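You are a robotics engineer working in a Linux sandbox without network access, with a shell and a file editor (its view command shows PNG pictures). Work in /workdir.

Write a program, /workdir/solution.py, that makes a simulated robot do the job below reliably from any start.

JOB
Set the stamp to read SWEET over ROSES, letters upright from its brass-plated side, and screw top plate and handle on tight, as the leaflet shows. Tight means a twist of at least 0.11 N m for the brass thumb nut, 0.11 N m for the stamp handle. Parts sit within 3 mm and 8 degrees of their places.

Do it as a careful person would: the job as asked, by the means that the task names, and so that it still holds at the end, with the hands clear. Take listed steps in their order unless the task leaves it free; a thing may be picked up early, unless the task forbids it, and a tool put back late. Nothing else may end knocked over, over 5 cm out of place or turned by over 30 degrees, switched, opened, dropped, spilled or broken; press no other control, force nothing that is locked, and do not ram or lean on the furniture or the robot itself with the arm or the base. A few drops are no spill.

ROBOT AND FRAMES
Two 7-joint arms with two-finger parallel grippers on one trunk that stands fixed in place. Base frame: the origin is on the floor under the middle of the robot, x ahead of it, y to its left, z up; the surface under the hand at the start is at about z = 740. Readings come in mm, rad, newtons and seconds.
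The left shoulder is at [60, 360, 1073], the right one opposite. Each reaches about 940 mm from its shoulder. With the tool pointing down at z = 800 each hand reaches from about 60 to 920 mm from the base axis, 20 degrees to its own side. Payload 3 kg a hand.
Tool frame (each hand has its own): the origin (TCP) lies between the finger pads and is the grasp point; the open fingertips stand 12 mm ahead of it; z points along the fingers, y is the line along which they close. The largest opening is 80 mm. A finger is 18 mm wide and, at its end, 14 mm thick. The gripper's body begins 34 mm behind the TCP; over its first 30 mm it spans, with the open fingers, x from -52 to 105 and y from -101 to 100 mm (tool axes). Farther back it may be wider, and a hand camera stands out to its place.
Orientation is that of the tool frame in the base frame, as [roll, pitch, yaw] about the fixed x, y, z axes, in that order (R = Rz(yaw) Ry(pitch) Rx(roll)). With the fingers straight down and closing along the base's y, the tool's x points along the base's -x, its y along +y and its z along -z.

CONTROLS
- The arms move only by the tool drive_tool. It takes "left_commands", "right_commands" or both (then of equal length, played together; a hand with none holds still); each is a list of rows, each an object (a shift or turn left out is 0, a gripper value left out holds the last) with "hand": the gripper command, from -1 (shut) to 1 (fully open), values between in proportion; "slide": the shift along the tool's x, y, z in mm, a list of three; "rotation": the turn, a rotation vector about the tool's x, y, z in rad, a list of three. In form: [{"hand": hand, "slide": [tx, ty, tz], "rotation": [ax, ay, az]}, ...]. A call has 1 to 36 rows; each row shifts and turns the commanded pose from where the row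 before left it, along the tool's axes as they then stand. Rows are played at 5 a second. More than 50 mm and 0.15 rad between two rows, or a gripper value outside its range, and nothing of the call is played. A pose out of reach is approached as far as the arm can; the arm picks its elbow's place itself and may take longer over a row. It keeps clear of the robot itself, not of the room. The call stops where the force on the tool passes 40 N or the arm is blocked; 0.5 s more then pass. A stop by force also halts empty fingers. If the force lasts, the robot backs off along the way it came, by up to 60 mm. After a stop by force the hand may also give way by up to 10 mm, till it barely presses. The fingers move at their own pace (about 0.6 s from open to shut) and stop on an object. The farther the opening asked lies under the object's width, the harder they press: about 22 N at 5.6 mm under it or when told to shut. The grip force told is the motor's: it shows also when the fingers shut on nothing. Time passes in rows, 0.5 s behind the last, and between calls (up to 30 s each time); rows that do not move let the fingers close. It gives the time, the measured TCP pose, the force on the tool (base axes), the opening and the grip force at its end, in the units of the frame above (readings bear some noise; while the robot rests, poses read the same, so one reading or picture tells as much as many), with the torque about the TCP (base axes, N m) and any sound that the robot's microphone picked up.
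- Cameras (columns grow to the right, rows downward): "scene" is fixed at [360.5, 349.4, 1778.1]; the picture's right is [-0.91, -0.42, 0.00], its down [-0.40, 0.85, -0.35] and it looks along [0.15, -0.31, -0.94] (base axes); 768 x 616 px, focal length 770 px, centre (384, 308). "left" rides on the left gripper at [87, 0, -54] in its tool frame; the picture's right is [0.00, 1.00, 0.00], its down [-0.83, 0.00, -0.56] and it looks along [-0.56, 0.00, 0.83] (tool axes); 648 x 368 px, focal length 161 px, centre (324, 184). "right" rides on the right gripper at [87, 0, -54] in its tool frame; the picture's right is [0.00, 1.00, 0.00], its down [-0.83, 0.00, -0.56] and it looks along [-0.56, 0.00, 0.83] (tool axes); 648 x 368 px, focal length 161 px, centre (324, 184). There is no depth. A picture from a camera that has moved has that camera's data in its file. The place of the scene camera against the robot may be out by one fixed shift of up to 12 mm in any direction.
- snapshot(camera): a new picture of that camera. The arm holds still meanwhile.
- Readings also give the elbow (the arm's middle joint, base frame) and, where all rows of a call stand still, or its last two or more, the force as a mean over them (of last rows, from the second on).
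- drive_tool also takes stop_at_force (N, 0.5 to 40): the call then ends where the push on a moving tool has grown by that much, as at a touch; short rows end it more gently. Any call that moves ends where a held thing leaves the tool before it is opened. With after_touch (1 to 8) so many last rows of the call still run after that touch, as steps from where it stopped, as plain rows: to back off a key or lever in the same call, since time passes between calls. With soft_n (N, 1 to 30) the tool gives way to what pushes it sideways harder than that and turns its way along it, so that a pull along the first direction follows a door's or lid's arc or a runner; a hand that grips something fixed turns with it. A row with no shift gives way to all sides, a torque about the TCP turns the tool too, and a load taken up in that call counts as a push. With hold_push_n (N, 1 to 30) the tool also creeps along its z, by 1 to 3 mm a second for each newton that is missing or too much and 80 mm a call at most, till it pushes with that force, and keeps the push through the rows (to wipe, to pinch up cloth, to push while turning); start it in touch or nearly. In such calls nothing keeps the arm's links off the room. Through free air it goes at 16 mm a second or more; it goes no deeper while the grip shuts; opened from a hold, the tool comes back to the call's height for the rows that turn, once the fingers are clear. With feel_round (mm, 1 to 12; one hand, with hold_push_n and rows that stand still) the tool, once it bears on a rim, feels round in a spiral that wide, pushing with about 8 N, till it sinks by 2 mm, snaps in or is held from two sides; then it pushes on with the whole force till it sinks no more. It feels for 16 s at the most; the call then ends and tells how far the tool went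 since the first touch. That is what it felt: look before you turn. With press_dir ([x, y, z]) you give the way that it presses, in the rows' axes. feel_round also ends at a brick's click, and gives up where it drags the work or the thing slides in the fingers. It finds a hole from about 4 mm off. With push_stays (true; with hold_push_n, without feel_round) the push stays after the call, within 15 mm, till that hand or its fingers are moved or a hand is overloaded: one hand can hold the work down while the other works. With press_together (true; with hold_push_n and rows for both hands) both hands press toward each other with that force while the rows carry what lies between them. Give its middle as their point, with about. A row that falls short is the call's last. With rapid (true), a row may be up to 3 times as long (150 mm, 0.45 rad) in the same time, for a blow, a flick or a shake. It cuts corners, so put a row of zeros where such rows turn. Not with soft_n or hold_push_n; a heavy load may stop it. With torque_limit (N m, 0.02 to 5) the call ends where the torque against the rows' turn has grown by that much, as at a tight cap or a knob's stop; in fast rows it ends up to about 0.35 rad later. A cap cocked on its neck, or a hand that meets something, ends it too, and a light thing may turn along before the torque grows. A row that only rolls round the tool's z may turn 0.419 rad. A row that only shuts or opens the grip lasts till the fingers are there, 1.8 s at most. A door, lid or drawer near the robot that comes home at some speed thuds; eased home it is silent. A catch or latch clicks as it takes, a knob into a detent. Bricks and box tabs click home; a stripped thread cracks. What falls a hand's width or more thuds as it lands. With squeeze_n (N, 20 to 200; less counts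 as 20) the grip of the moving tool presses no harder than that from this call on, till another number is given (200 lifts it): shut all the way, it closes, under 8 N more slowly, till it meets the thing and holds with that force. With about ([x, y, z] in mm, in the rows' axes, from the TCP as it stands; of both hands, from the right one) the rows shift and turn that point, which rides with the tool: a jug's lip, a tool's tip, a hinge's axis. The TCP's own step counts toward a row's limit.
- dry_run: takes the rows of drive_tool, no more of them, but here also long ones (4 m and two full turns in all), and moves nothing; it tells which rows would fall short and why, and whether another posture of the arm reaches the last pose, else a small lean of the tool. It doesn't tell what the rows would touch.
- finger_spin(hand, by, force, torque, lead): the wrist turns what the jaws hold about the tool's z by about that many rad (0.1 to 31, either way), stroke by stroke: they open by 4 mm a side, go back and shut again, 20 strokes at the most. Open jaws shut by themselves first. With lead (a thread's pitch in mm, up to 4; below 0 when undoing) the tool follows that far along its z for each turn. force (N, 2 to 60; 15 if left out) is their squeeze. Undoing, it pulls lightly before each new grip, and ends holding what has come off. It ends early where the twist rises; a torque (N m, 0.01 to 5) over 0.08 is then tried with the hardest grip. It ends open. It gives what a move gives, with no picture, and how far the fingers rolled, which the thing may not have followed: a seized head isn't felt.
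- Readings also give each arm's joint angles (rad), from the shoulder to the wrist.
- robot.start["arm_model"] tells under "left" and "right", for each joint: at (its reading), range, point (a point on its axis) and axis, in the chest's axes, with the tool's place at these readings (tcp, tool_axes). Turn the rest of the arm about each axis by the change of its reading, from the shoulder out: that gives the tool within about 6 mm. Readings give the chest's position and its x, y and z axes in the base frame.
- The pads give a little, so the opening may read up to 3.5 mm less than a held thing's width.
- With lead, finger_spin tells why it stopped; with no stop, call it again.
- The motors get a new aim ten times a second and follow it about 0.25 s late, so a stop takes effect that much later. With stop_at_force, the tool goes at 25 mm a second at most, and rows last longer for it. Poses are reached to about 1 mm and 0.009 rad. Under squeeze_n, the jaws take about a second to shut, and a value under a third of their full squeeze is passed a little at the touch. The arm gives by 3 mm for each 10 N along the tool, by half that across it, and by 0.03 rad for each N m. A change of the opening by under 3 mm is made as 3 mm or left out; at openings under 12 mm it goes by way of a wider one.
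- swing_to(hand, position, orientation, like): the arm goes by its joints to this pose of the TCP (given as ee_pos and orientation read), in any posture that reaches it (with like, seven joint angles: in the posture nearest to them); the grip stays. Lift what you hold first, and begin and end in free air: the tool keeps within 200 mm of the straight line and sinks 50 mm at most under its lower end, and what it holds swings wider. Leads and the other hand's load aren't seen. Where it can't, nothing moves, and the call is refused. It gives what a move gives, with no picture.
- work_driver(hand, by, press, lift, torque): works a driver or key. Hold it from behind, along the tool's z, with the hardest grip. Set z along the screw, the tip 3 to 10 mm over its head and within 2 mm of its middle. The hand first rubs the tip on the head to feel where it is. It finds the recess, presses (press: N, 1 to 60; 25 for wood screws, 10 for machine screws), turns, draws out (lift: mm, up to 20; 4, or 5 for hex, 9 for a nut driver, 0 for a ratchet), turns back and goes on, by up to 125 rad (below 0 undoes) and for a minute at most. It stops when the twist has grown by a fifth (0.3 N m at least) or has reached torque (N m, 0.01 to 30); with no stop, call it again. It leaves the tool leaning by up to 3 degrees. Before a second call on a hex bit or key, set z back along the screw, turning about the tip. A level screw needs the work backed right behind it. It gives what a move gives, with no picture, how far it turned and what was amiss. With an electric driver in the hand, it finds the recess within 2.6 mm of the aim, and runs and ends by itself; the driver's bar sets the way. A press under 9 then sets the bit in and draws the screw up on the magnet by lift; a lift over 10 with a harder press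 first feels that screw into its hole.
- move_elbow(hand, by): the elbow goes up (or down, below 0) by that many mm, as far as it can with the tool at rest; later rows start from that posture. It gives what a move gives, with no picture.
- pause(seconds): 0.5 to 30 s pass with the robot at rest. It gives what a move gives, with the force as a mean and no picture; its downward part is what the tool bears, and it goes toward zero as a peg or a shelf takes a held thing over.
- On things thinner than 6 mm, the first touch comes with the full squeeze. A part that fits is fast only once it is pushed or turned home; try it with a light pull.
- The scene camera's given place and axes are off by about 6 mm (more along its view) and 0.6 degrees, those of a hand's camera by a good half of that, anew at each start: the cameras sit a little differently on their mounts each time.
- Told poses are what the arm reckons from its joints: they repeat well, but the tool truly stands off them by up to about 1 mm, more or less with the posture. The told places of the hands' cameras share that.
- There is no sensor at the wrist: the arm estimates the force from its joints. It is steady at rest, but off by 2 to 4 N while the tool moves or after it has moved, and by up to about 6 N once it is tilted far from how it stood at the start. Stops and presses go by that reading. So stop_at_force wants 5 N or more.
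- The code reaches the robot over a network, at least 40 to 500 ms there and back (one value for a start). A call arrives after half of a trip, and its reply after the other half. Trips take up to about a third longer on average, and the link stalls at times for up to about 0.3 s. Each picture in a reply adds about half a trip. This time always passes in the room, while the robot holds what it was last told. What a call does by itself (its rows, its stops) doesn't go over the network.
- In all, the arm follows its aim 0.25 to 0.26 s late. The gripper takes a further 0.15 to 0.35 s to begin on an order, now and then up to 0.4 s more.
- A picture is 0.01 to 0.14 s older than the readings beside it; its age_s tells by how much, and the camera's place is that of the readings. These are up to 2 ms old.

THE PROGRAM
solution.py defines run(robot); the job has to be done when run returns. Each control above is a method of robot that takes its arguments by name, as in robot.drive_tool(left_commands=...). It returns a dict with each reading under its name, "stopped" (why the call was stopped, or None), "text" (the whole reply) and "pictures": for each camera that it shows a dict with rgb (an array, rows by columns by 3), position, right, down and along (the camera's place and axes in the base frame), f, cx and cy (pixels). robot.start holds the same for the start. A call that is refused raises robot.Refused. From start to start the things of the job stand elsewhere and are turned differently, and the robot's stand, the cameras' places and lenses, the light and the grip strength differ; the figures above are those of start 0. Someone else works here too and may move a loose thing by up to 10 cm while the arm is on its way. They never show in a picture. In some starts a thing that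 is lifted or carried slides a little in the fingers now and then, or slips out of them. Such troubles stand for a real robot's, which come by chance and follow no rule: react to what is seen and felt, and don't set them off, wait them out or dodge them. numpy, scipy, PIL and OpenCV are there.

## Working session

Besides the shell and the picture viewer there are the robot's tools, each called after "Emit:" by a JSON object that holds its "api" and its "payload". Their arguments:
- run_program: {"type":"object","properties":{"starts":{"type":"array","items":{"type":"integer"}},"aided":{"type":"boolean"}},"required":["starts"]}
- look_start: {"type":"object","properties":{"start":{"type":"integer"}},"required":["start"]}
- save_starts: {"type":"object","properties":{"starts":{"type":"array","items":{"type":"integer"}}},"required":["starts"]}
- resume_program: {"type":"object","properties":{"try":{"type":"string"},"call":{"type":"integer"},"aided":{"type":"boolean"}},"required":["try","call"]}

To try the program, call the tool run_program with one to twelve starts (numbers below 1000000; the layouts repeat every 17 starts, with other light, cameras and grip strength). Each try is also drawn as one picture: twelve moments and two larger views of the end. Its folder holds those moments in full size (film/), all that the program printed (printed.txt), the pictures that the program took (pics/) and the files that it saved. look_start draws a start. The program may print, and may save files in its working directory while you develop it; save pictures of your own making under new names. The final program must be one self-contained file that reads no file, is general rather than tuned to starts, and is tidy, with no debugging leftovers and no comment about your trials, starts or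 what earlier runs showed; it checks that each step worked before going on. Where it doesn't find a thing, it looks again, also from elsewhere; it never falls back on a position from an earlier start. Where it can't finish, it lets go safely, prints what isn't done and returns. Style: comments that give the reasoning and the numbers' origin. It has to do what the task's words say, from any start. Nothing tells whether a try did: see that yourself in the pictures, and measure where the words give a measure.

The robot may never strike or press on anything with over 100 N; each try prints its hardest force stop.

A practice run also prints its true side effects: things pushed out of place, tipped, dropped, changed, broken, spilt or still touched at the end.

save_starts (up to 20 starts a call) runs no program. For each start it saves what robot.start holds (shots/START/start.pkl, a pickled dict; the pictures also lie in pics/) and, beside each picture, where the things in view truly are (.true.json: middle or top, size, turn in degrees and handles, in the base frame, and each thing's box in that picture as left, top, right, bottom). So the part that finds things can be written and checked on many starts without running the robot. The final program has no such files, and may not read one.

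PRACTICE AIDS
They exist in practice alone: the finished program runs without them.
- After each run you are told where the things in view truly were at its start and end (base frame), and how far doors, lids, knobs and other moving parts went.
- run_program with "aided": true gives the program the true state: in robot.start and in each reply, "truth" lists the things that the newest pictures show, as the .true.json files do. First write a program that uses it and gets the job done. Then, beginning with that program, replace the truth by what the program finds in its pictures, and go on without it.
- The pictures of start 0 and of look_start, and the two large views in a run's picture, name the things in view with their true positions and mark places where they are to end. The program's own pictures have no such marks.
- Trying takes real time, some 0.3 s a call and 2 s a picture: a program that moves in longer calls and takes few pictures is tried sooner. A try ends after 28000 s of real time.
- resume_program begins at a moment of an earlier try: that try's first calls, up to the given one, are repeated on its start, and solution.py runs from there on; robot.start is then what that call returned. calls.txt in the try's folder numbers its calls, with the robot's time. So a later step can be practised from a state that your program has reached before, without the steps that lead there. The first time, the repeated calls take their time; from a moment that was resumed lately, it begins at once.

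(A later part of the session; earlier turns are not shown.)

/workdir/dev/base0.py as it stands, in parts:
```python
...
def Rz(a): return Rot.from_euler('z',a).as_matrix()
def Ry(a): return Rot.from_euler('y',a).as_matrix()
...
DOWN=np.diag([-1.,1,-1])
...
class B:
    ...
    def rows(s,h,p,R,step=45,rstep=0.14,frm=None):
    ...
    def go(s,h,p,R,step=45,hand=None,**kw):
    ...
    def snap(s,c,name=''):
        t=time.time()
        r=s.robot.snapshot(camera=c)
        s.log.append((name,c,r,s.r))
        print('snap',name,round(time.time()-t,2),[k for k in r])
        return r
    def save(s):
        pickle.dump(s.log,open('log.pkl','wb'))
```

View /workdir/runs/002_start0/film.png

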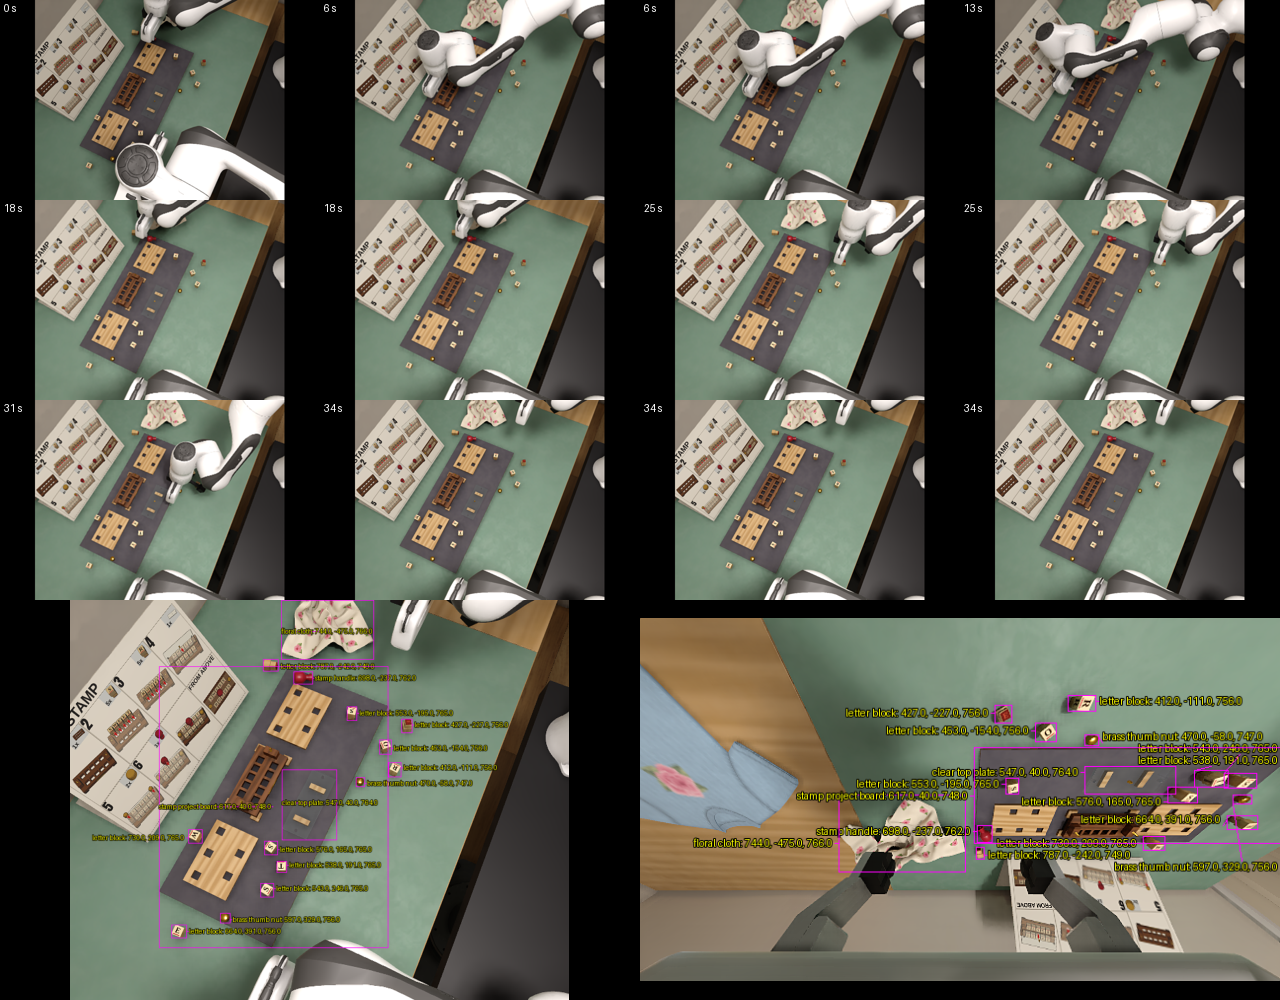

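```bash
cd /workdir; cat > dev/mont.py <<'EOF'
import cv2,sys,numpy as np
def mont(files,out,cols=2,scale=1.5,rot=True,crop=None):
    ims=[]
    for f in files:
        im=cv2.imread(f) if isinstance(f,str) else f
        if crop: im=im[crop[1]:crop[3],crop[0]:crop[2]]
        if rot: im=im[::-1,::-1]
        im=cv2.resize(im,None,fx=scale,fy=scale,interpolation=cv2.INTER_CUBIC)
        if isinstance(f,str): cv2.putText(im,f.split('/')[-1][:-4],(5,15),0,0.5,(0,255,255),1)
        ims.append(im)
    h=max(i.shape[0] for i in ims); w=max(i.shape[1] for i in ims)
    ims=[cv2.copyMakeBorder(i,0,h-i.shape[0],0,w-i.shape[1],cv2.BORDER_CONSTANT) for i in ims]
    while len(ims)%cols: ims.append(np.zeros_like(ims[0]))
    cv2.imwrite(out,np.vstack([np.hstack(ims[i:i+cols]) for i in range(0,len(ims),cols)]))
EOF
python3 -c "
import sys; sys.path.insert(0,'dev')
from mont import *
d='runs/002_start0/pics/'
mont([d+f'{n:03d}_right.png' for n in (6,8,10,16)],'viz/a.png')
mont([d+f'{n:03d}_right.png' for n in (20,22,27,29)],'viz/b.png')
"
```

```text
(no output)
```

View /workdir/viz/a.png

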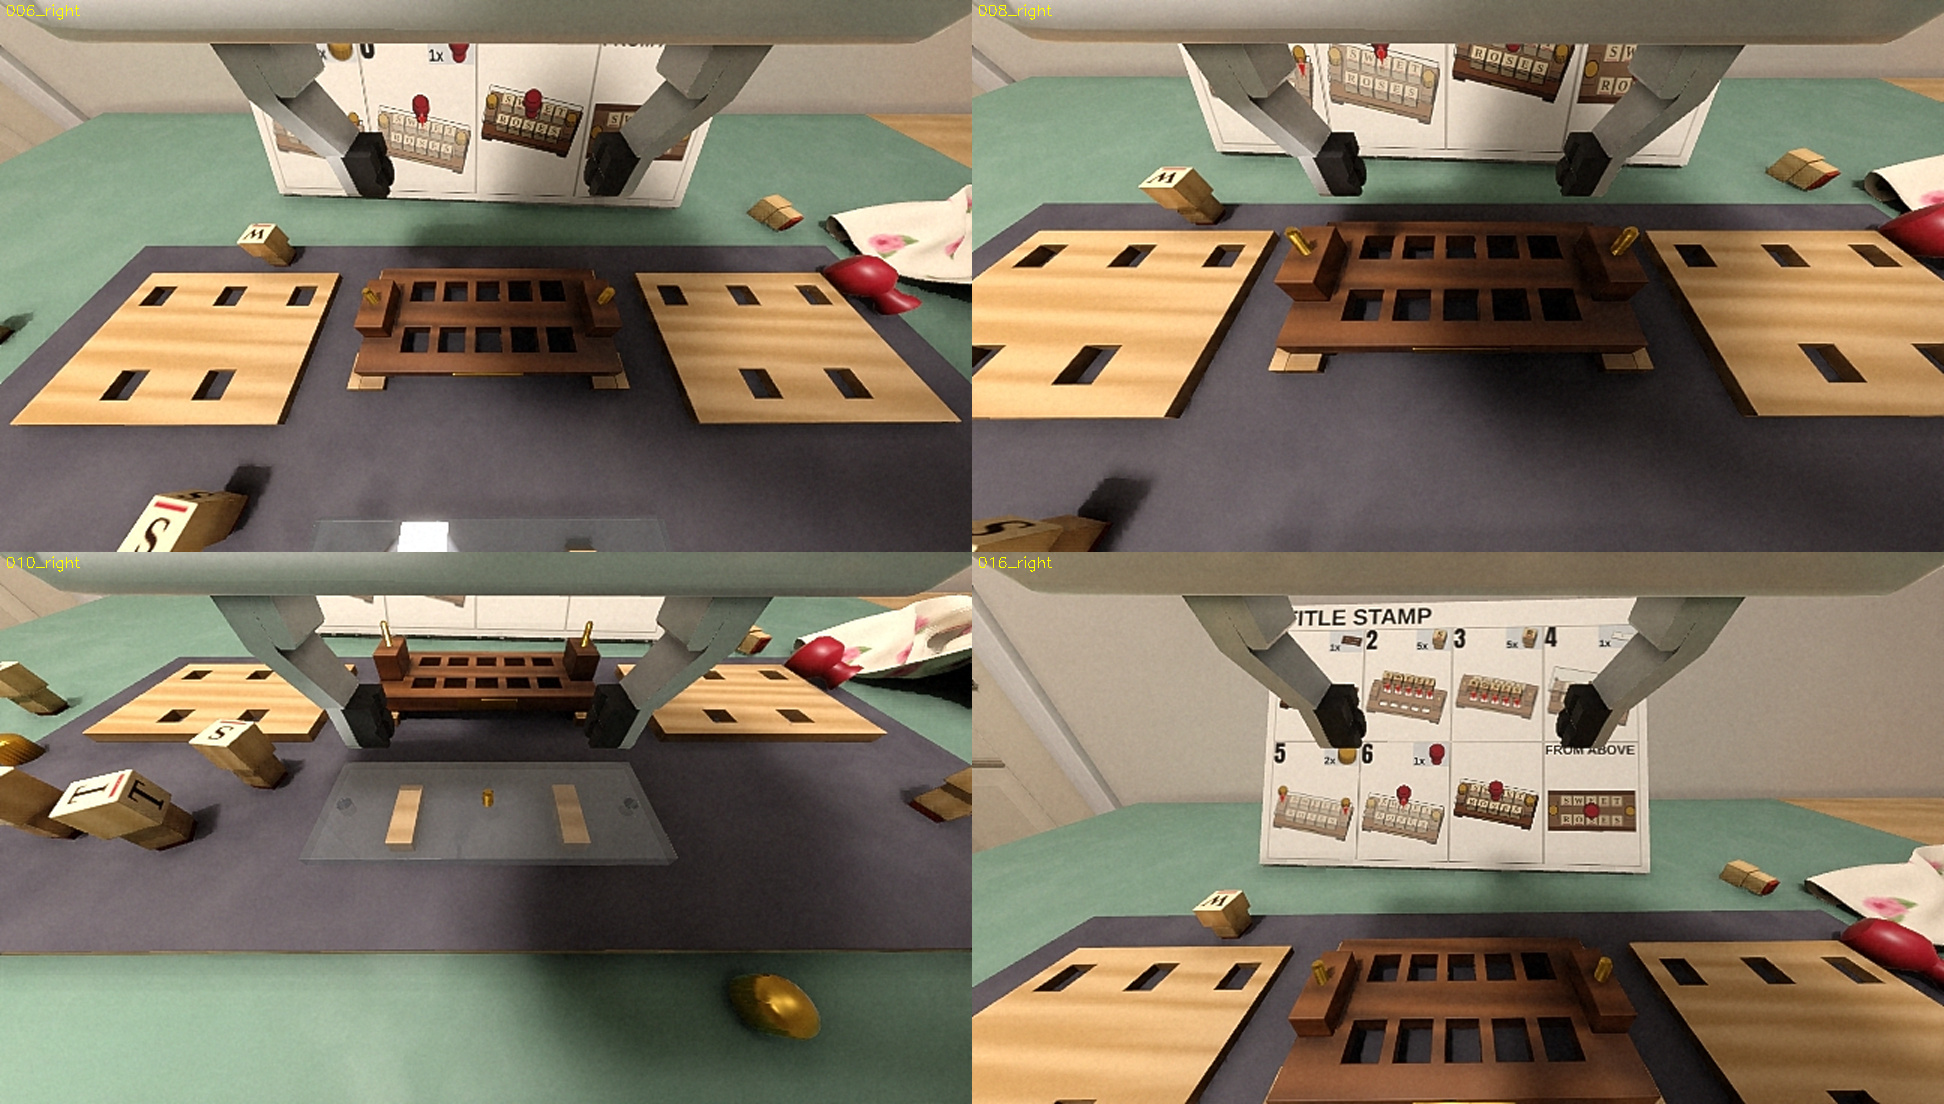

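View /workdir/viz/b.png

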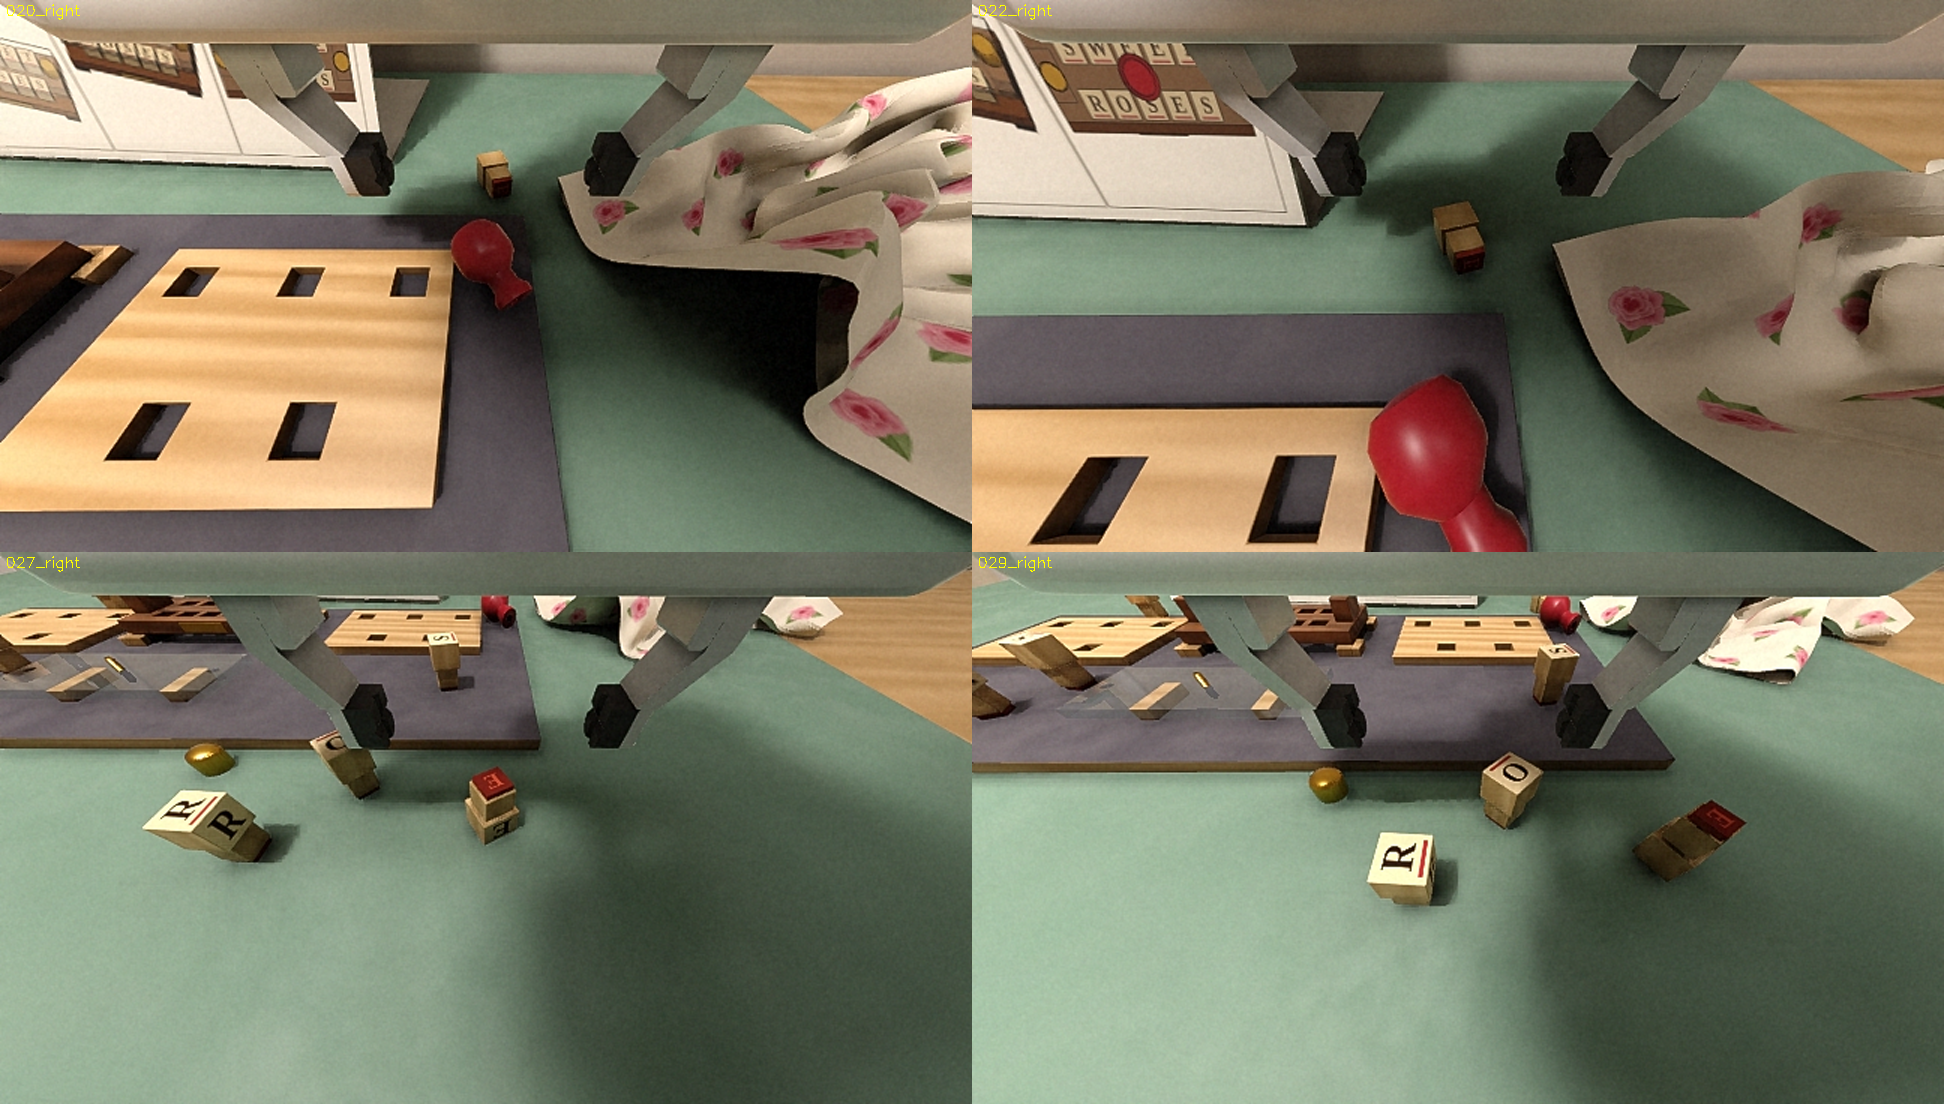

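```bash
cd /workdir; cat > dev/e2.py <<'EOF'
def run(robot):
    b=B(robot)
    b.go('left',[422,450,1050],DOWN)
    h='right'
    b.go(h,[600,40,900],DOWN)
    for yaw,p in [(0,[660,40,900]),(0,[715,40,830]),(0,[640,40,815]),(0.7,[690,60,840]),(1.57,[672,80,860]),(1.57,[672,60,820]),(1.57,[672,0,820]),(2.3,[650,40,840]),(1.0,[660,-120,820]),(0,[690,-130,810]),(-0.8,[680,-130,830]),(-1.57,[660,-130,820]),(-1.57,[660,0,820]),(-0.8,[660,0,850])]:
        b.go(h,p,Rz(yaw)@DOWN); b.snap(h,'cal')
    print(robot.dry_run(right_commands=b.rows(h,np.array([860,40,800.]),DOWN))['text'])
    print(robot.dry_run(right_commands=b.rows(h,np.array([660,40,800.]),DOWN)))
    b.go(h,[600,40,850],DOWN@Ry(-0.8)); b.snap(h,'front')
    b.go(h,[620,40,800],DOWN@Ry(-0.8)); b.snap(h,'front')
    b.go(h,[560,40,900],DOWN)
    b.go(h,[480,-100,950],DOWN)
    Rr=Rz(1.57)@DOWN@Ry(-0.97)
    b.go(h,[480,-100,950],Rr)
    b.go('left',[480,130,1010],Rz(0)@DOWN); b.snap(h,'hand'); b.snap('scene','hand')
    b.go('left',[480,130,1010],Rz(0)@DOWN,hand=-0.5)
    b.go('left',[480,100,1030],Rz(-1.57)@DOWN); b.snap(h,'hand'); b.snap('left','self')
    b.go('left',[480,100,1030],Rz(1.57)@DOWN); b.snap(h,'hand')
    b.go('left',[480,60,1000],Rz(0)@DOWN); b.snap(h,'hand')
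    b.save()
EOF
cat dev/base0.py dev/e2.py > solution.py
```

```text
(no output)
```

Emit:
{"api": "run_program", "payload": {"starts": [0]}}

```text
start 0: the program ran to its end; ended at 62 s after 50 calls; force stops 0; side effects: none; picture: runs/003_start0/film.png
truly, at the start (base frame, mm): letter block middle [553.0, -195.0, 765.0], turned 14.0 degrees; letter block middle [730.0, 209.0, 765.0], turned 90.0 degrees; letter block middle [787.0, -242.0, 749.0], turned 18.0 degrees; letter block middle [664.0, 391.0, 756.0], turned -176.0 degrees; letter block middle [538.0, 191.0, 765.0], turned 25.0 degrees; letter block middle [412.0, -111.0, 756.0], turned -4.0 degrees; letter block middle [453.0, -154.0, 756.0], turned 135.0 degrees; letter block middle [576.0, 165.0, 765.0], turned 82.0 degrees; letter block middle [427.0, -227.0, 756.0], turned 120.0 degrees; letter block middle [543.0, 246.0, 765.0], turned -95.0 degrees; clear top plate middle [547.0, 40.0, 764.0], turned -90.0 degrees; brass thumb nut middle [470.0, -58.0, 747.0], turned 144.0 degrees; brass thumb nut middle [597.0, 329.0, 756.0], turned -45.0 degrees; stamp handle middle [698.0, -237.0, 762.0], turned 159.0 degrees; stamp holder middle [672.0, 40.0, 773.0], turned -90.0 degrees; stamp project board middle [617.0, 40.0, 748.0], turned -90.0 degrees
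truly, at the end (base frame, mm): letter block middle [553.0, -195.0, 765.0], turned 14.0 degrees; letter block middle [730.0, 209.0, 765.0], turned 90.0 degrees; letter block middle [787.0, -242.0, 749.0], turned 18.0 degrees; letter block middle [664.0, 391.0, 756.0], turned -176.0 degrees; letter block middle [538.0, 191.0, 765.0], turned 25.0 degrees; letter block middle [412.0, -111.0, 756.0], turned -4.0 degrees; letter block middle [453.0, -154.0, 756.0], turned 135.0 degrees; letter block middle [576.0, 165.0, 765.0], turned 82.0 degrees; letter block middle [427.0, -227.0, 756.0], turned 120.0 degrees; letter block middle [543.0, 246.0, 765.0], turned -95.0 degrees; clear top plate middle [547.0, 40.0, 764.0], turned -90.0 degrees; brass thumb nut middle [470.0, -58.0, 747.0], turned 144.0 degrees; brass thumb nut middle [597.0, 329.0, 756.0], turned -45.0 degrees; stamp handle middle [698.0, -237.0, 762.0], turned 159.0 degrees; stamp project board middle [617.0, 40.0, 748.0], turned -90.0 degrees; stamp holder middle [672.0, 40.0, 773.0], turned -90.0 degrees
tures']
go right [ 660. -130.  820.] err [ 0.1 -0.6 -0.2] [-0.003  -0.0006 -0.0026] None t 29.3 real 0.44 [] F [-0.1, -1.4, 0.8] w 80.1
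snap cal 0.33 ['stopped', 'text', 'taken', 'pictures']
go right [660.   0. 820.] err [ 0.5 -0.5  0.1] [-0.007   0.0004 -0.0006] None t 31.0 real 0.29 [] F [1.1, 0.5, 2.7] w 80.1
snap cal 0.27 ['stopped', 'text', 'taken', 'pictures']
go right [660.   0. 850.] err [-1.   0.4 -0.1] [0.0047 0.0024 0.0044] None t 33.4 real 0.43 [] F [0.9, -2.0, 0.4] w 80.1
snap cal 0.36 ['stopped', 'text', 'taken', 'pictures']
right hand would fall short: row 4, 5, 6 (row 4: the arm is stretched; short by 25.0 mm and 0.087 rad; no clear posture reaches the last pose from here)
{'stopped': None, 'text': 'every row is in reach', 'every row is in reach': '', 'pictures': {}}
go right [600.  40. 850.] err [0.3 0.  0.1] [ 0.0011 -0.001   0.0057] None t 36.6 real 0.48 [] F [2.3, -1.5, 0.5] w 80.1
snap front 0.34 ['stopped', 'text', 'taken', 'pictures']
go right [620.  40. 800.] err [ 0.3 -0.2 -0.4] [-0.0011  0.001   0.0005] None t 38.1 real 0.27 [] F [3.1, -2.4, 0.7] w 80.1
snap front 0.29 ['stopped', 'text', 'taken', 'pictures']
go right [560.  40. 900.] err [-1.1  0.2  0.8] [ 0.0016 -0.002  -0.0056] None t 40.5 real 0.42 [] F [0.8, -2.9, -0.8] w 80.1
go right [ 480. -100.  950.] err [ 0.5 -0.4 -0.4] [0.0046 0.     0.0036] None t 42.0 real 0.39 [] F [1.8, -1.3, 1.3] w 80.1
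go right [ 480. -100.  950.] err [-0.1  0.4 -0.4] [-0.007  -0.0009  0.0013] None t 45.4 real 0.65 [] F [1.4, -1.7, 1.8] w 80.1
go left [ 480.  130. 1010.] err [ 0.6 -0.8 -0.5] [0.0036 0.001  0.0016] None t 47.7 real 0.49 [] F [1.0, 1.4, -2.2] w 80.1
snap hand 0.44 ['stopped', 'text', 'taken', 'pictures']
snap hand 0.5 ['stopped', 'text', 'taken', 'pictures']
go left [ 480.  130. 1010.] err [0.1 0.8 0. ] [ 0.0004 -0.     -0.0006] None t 49.9 real 0.28 [] F [-0.4, 0.6, -0.7] w 19.6
go left [ 480.  100. 1030.] err [ 0.2 -0.2  1.5] [-0.002   0.0004 -0.0026] None t 53.0 real 0.56 [] F [1.6, 1.3, -2.2] w 19.6
snap hand 0.29 ['stopped', 'text', 'taken', 'pictures']
snap self 0.3 ['stopped', 'text', 'taken', 'pictures']
go left [ 480.  100. 1030.] err [ 0.5  0.4 -1.8] [ 0.003  -0.0036  0.0046] None t 59.6 real 1.11 [] F [0.0, 0.7, -1.3] w 19.6
snap hand 0.38 ['stopped', 'text', 'taken', 'pictures']
go left [ 480.   60. 1000.] err [-1.2 28.2 21.4] [-1.4000e-03 -9.0000e-04  1.1836e+00] None t 61.7 real 0.38 [] F [0.1, 1.9, -0.9] w 19.6
snap hand 0.27 ['stopped', 'text', 'taken', 'pictures']
```

```bash
cd /workdir; python3 -c "
import sys,glob; sys.path.insert(0,'dev')
from mont import *
f=sorted(glob.glob('runs/003_start0/pics/*.png'))[3:]
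print(f)
mont(f[14:],'viz/a.png',cols=3,scale=1.15)
mont(f[:12],'viz/b.png',cols=3,scale=1.1)
"
```

```text
['runs/003_start0/pics/005_right.png', 'runs/003_start0/pics/007_right.png', 'runs/003_start0/pics/009_right.png', 'runs/003_start0/pics/012_right.png', 'runs/003_start0/pics/014_right.png', 'runs/003_start0/pics/016_right.png', 'runs/003_start0/pics/019_right.png', 'runs/003_start0/pics/021_right.png', 'runs/003_start0/pics/024_right.png', 'runs/003_start0/pics/026_right.png', 'runs/003_start0/pics/028_right.png', 'runs/003_start0/pics/031_right.png', 'runs/003_start0/pics/033_right.png', 'runs/003_start0/pics/036_right.png', 'runs/003_start0/pics/040_right.png', 'runs/003_start0/pics/042_right.png', 'runs/003_start0/pics/049_right.png', 'runs/003_start0/pics/050_scene.png', 'runs/003_start0/pics/053_right.png', 'runs/003_start0/pics/054_left.png', 'runs/003_start0/pics/058_right.png', 'runs/003_start0/pics/060_right.png']
```

View /workdir/viz/a.png

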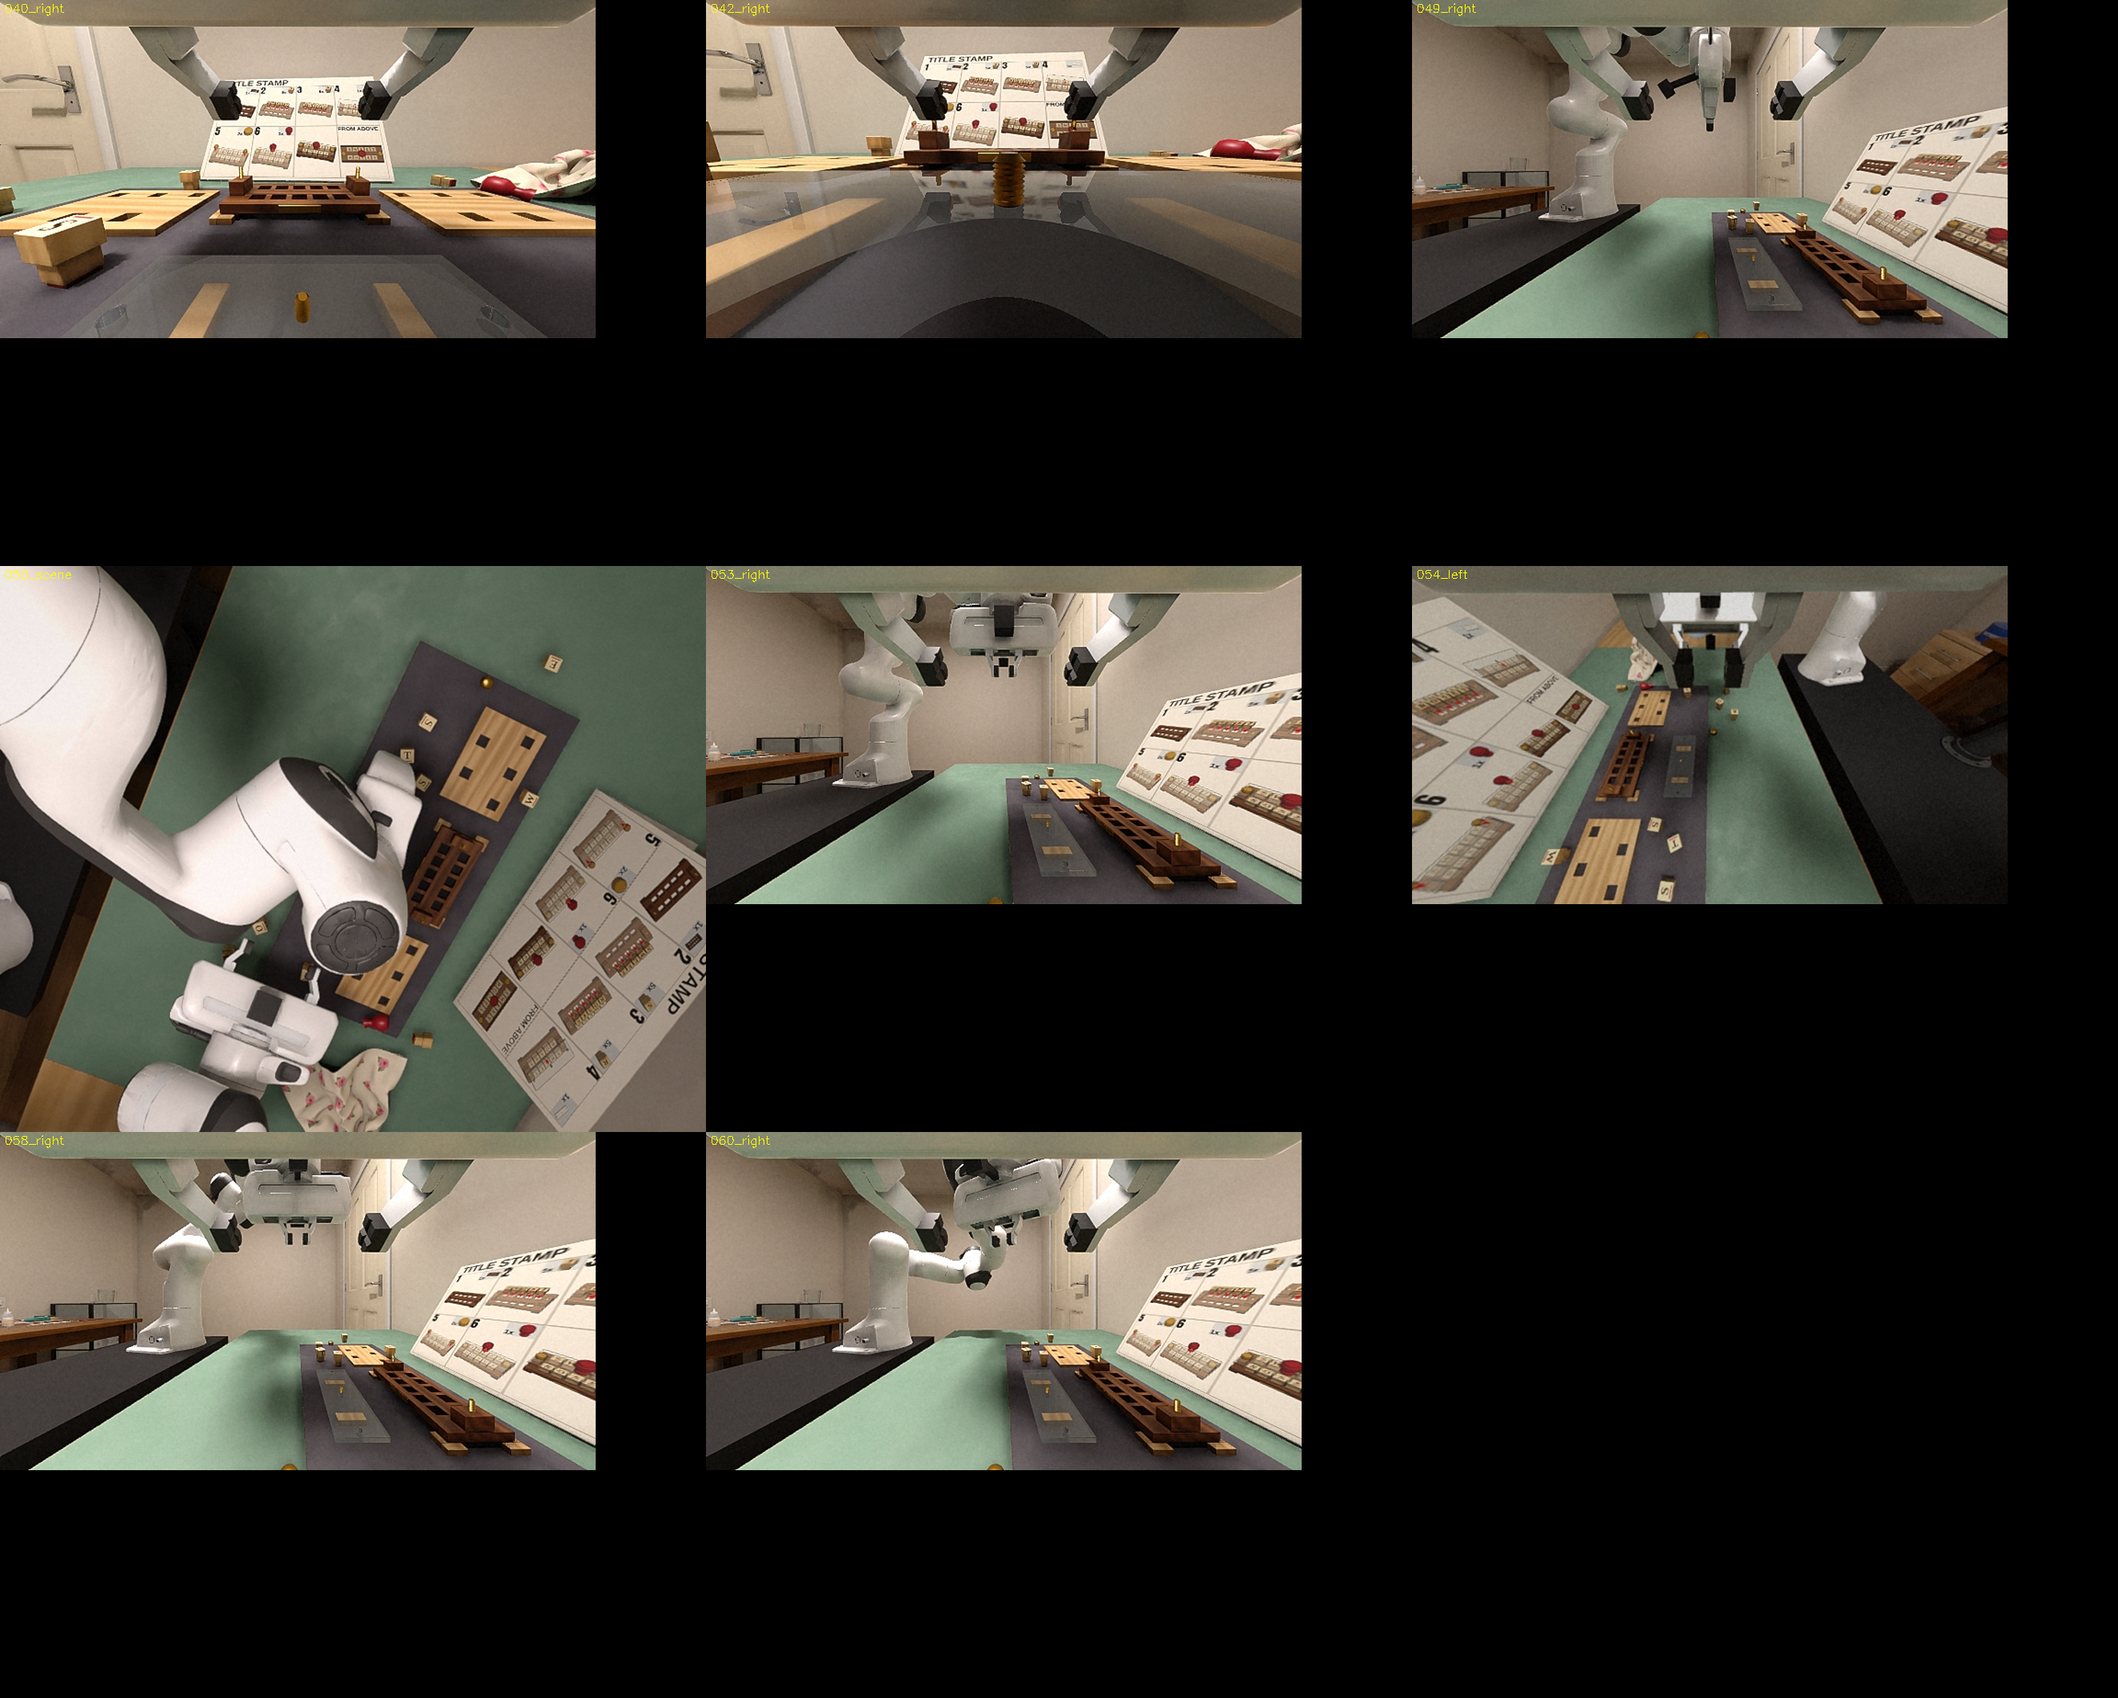

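View /workdir/viz/b.png

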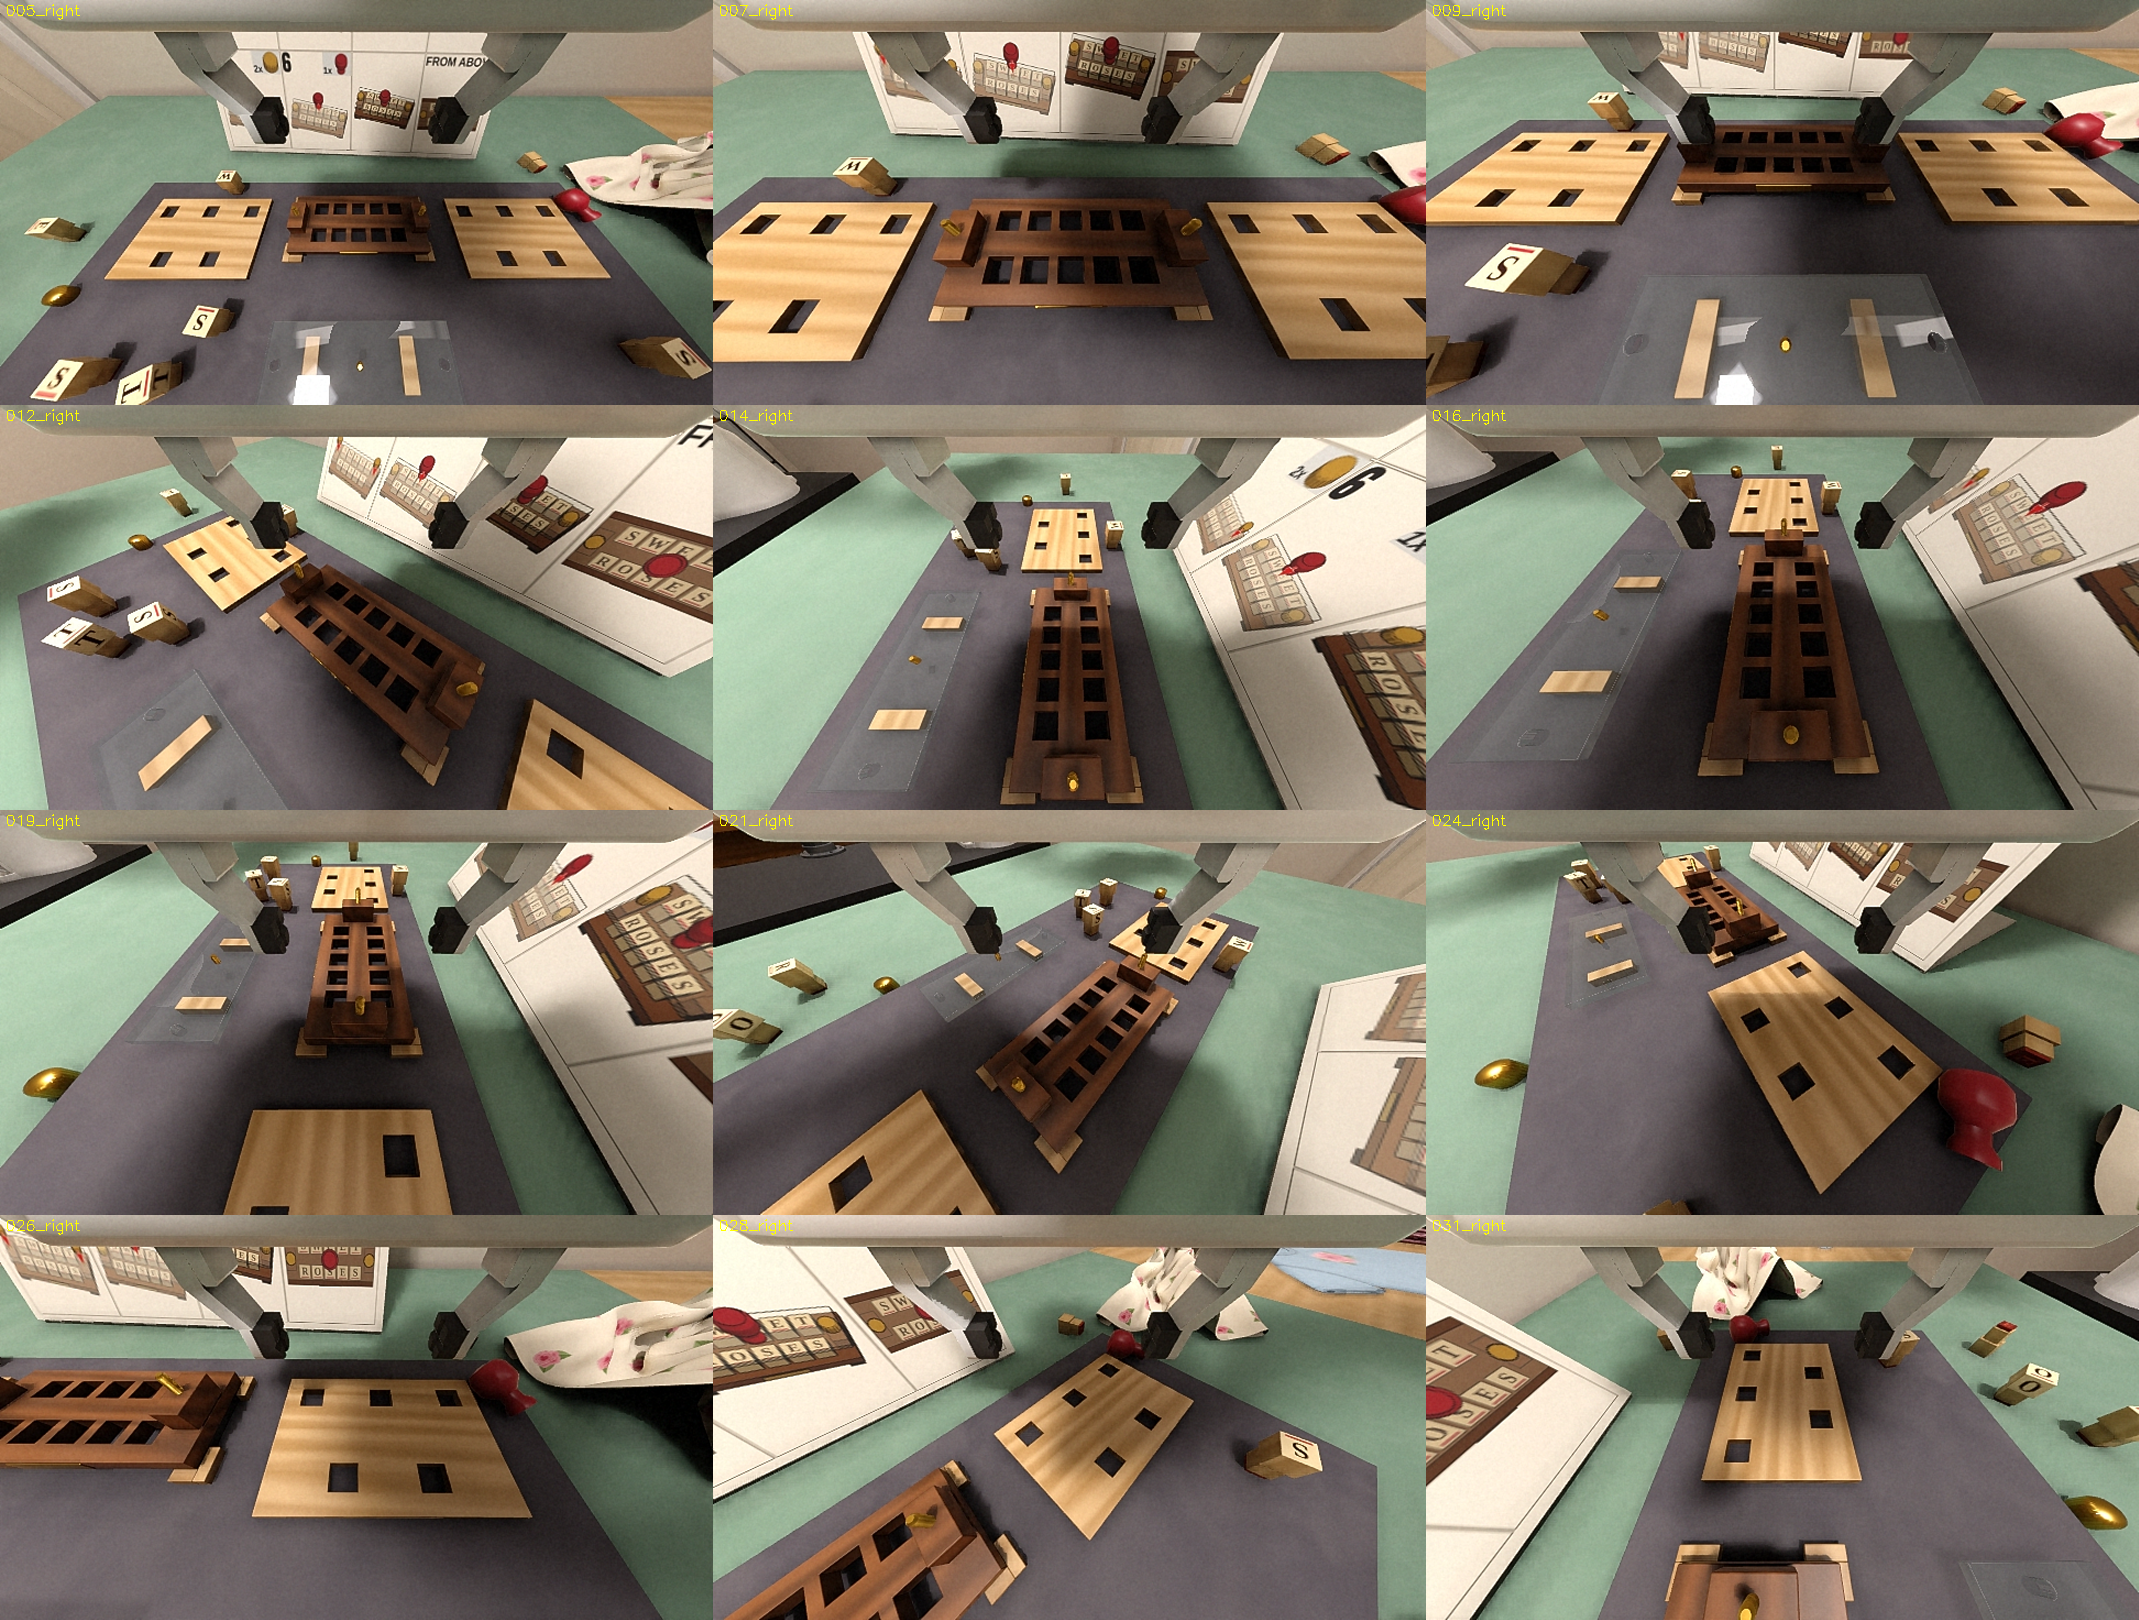

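```bash
cd /workdir; cat > dev/geo.py <<'EOF'
import numpy as np, cv2, pickle
from scipy.spatial.transform import Rotation as Rot
class V:
    def __init__(s,p,r=None,h=None):
        s.rgb=p['rgb']; s.P0=np.array(p['position'],float)
        R=np.array([p['right'],p['down'],p['along']],float).T
        u,_,vt=np.linalg.svd(R); s.R0=u@vt
        s.f=p['f']; s.c=np.array([p['cx']-.5,p['cy']-.5]); s.P=s.P0; s.R=s.R0
        s.r=r; s.h=h; s.k=0
        s.img=s.rgb.astype(np.float32)
    def cal(s,d):
        s.P=s.P0+s.R0@d[:3]; s.R=s.R0@Rot.from_rotvec(d[3:6]).as_matrix(); return s
    def proj(s,X):
        q=(np.asarray(X,float)-s.P)@s.R
        n=q[...,:2]/np.maximum(q[...,2:],1e-3)
        n=n*(1+s.k*(n**2).sum(-1,keepdims=True))
        return n*s.f+s.c
    def ray(s,uv):
        uv=np.asarray(uv,float)
        d=np.concatenate([(uv-s.c)/s.f,np.ones(uv.shape[:-1]+(1,))],-1)@s.R.T
        return d/np.linalg.norm(d,axis=-1,keepdims=True)
    def onz(s,uv,z):
        d=s.ray(uv); return s.P+d*((z-s.P[2])/d[...,2:])
    def samp(s,X):
        uv=s.proj(X).astype(np.float32)
        return cv2.remap(s.rgb,uv[...,0],uv[...,1],cv2.INTER_CUBIC)
    def plane(s,o,a,b,ra,rb,res,grid=10):
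        A=np.arange(ra[0],ra[1],res); Bv=np.arange(rb[0],rb[1],res)
        X=np.array(o,float)+A[None,:,None]*np.array(a,float)+Bv[:,None,None]*np.array(b,float)
        im=np.ascontiguousarray(s.samp(X)[...,::-1])
        if grid:
            for t in range(int(np.ceil(ra[0]/grid))*grid,int(ra[1]),grid):
                x=int(round((t-ra[0])/res)); cv2.line(im,(x,0),(x,6),(0,255,255)); cv2.putText(im,str(t),(x-8,18),0,0.35,(0,255,255))
            for t in range(int(np.ceil(rb[0]/grid))*grid,int(rb[1]),grid):
                y=int(round((t-rb[0])/res)); cv2.line(im,(0,y),(6,y),(0,255,255)); cv2.putText(im,str(t),(8,y+4),0,0.35,(0,255,255))
            for t in range(int(np.ceil(ra[0]/grid))*grid,int(ra[1]),grid):
                for u in range(int(np.ceil(rb[0]/grid))*grid,int(rb[1]),grid):
                    cv2.circle(im,(int(round((t-ra[0])/res)),int(round((u-rb[0])/res))),1,(255,255,0),-1)
        return im
def load(run):
    out=[]
    for name,c,r,st in pickle.load(open(run+'/log.pkl','rb')):
        v=V(r['pictures'][c],st,c); v.name=name; out.append(v)
    return out
EOF
python3 -c "
import sys; sys.path.insert(0,'dev')
from geo import *
vs=load('runs/003_start0')
a=vs[9].plane([672,40,757],[0,-1,0],[-1,0,0],(60,280),(-90,80),0.25)
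b=vs[1].plane([672,40,769],[0,-1,0],[-1,0,0],(-100,120),(-60,60),0.25)
c=vs[4].plane([672,40,769],[0,-1,0],[-1,0,0],(-100,120),(-60,60),0.25)
d=vs[1].plane([672,40,757],[0,-1,0],[-1,0,0],(-280,-60),(-90,80),0.25)
cv2.imwrite('viz/a.png',np.hstack([np.vstack([d,b]),np.vstack([a,c])]))
"
```

```text
(no output)
```

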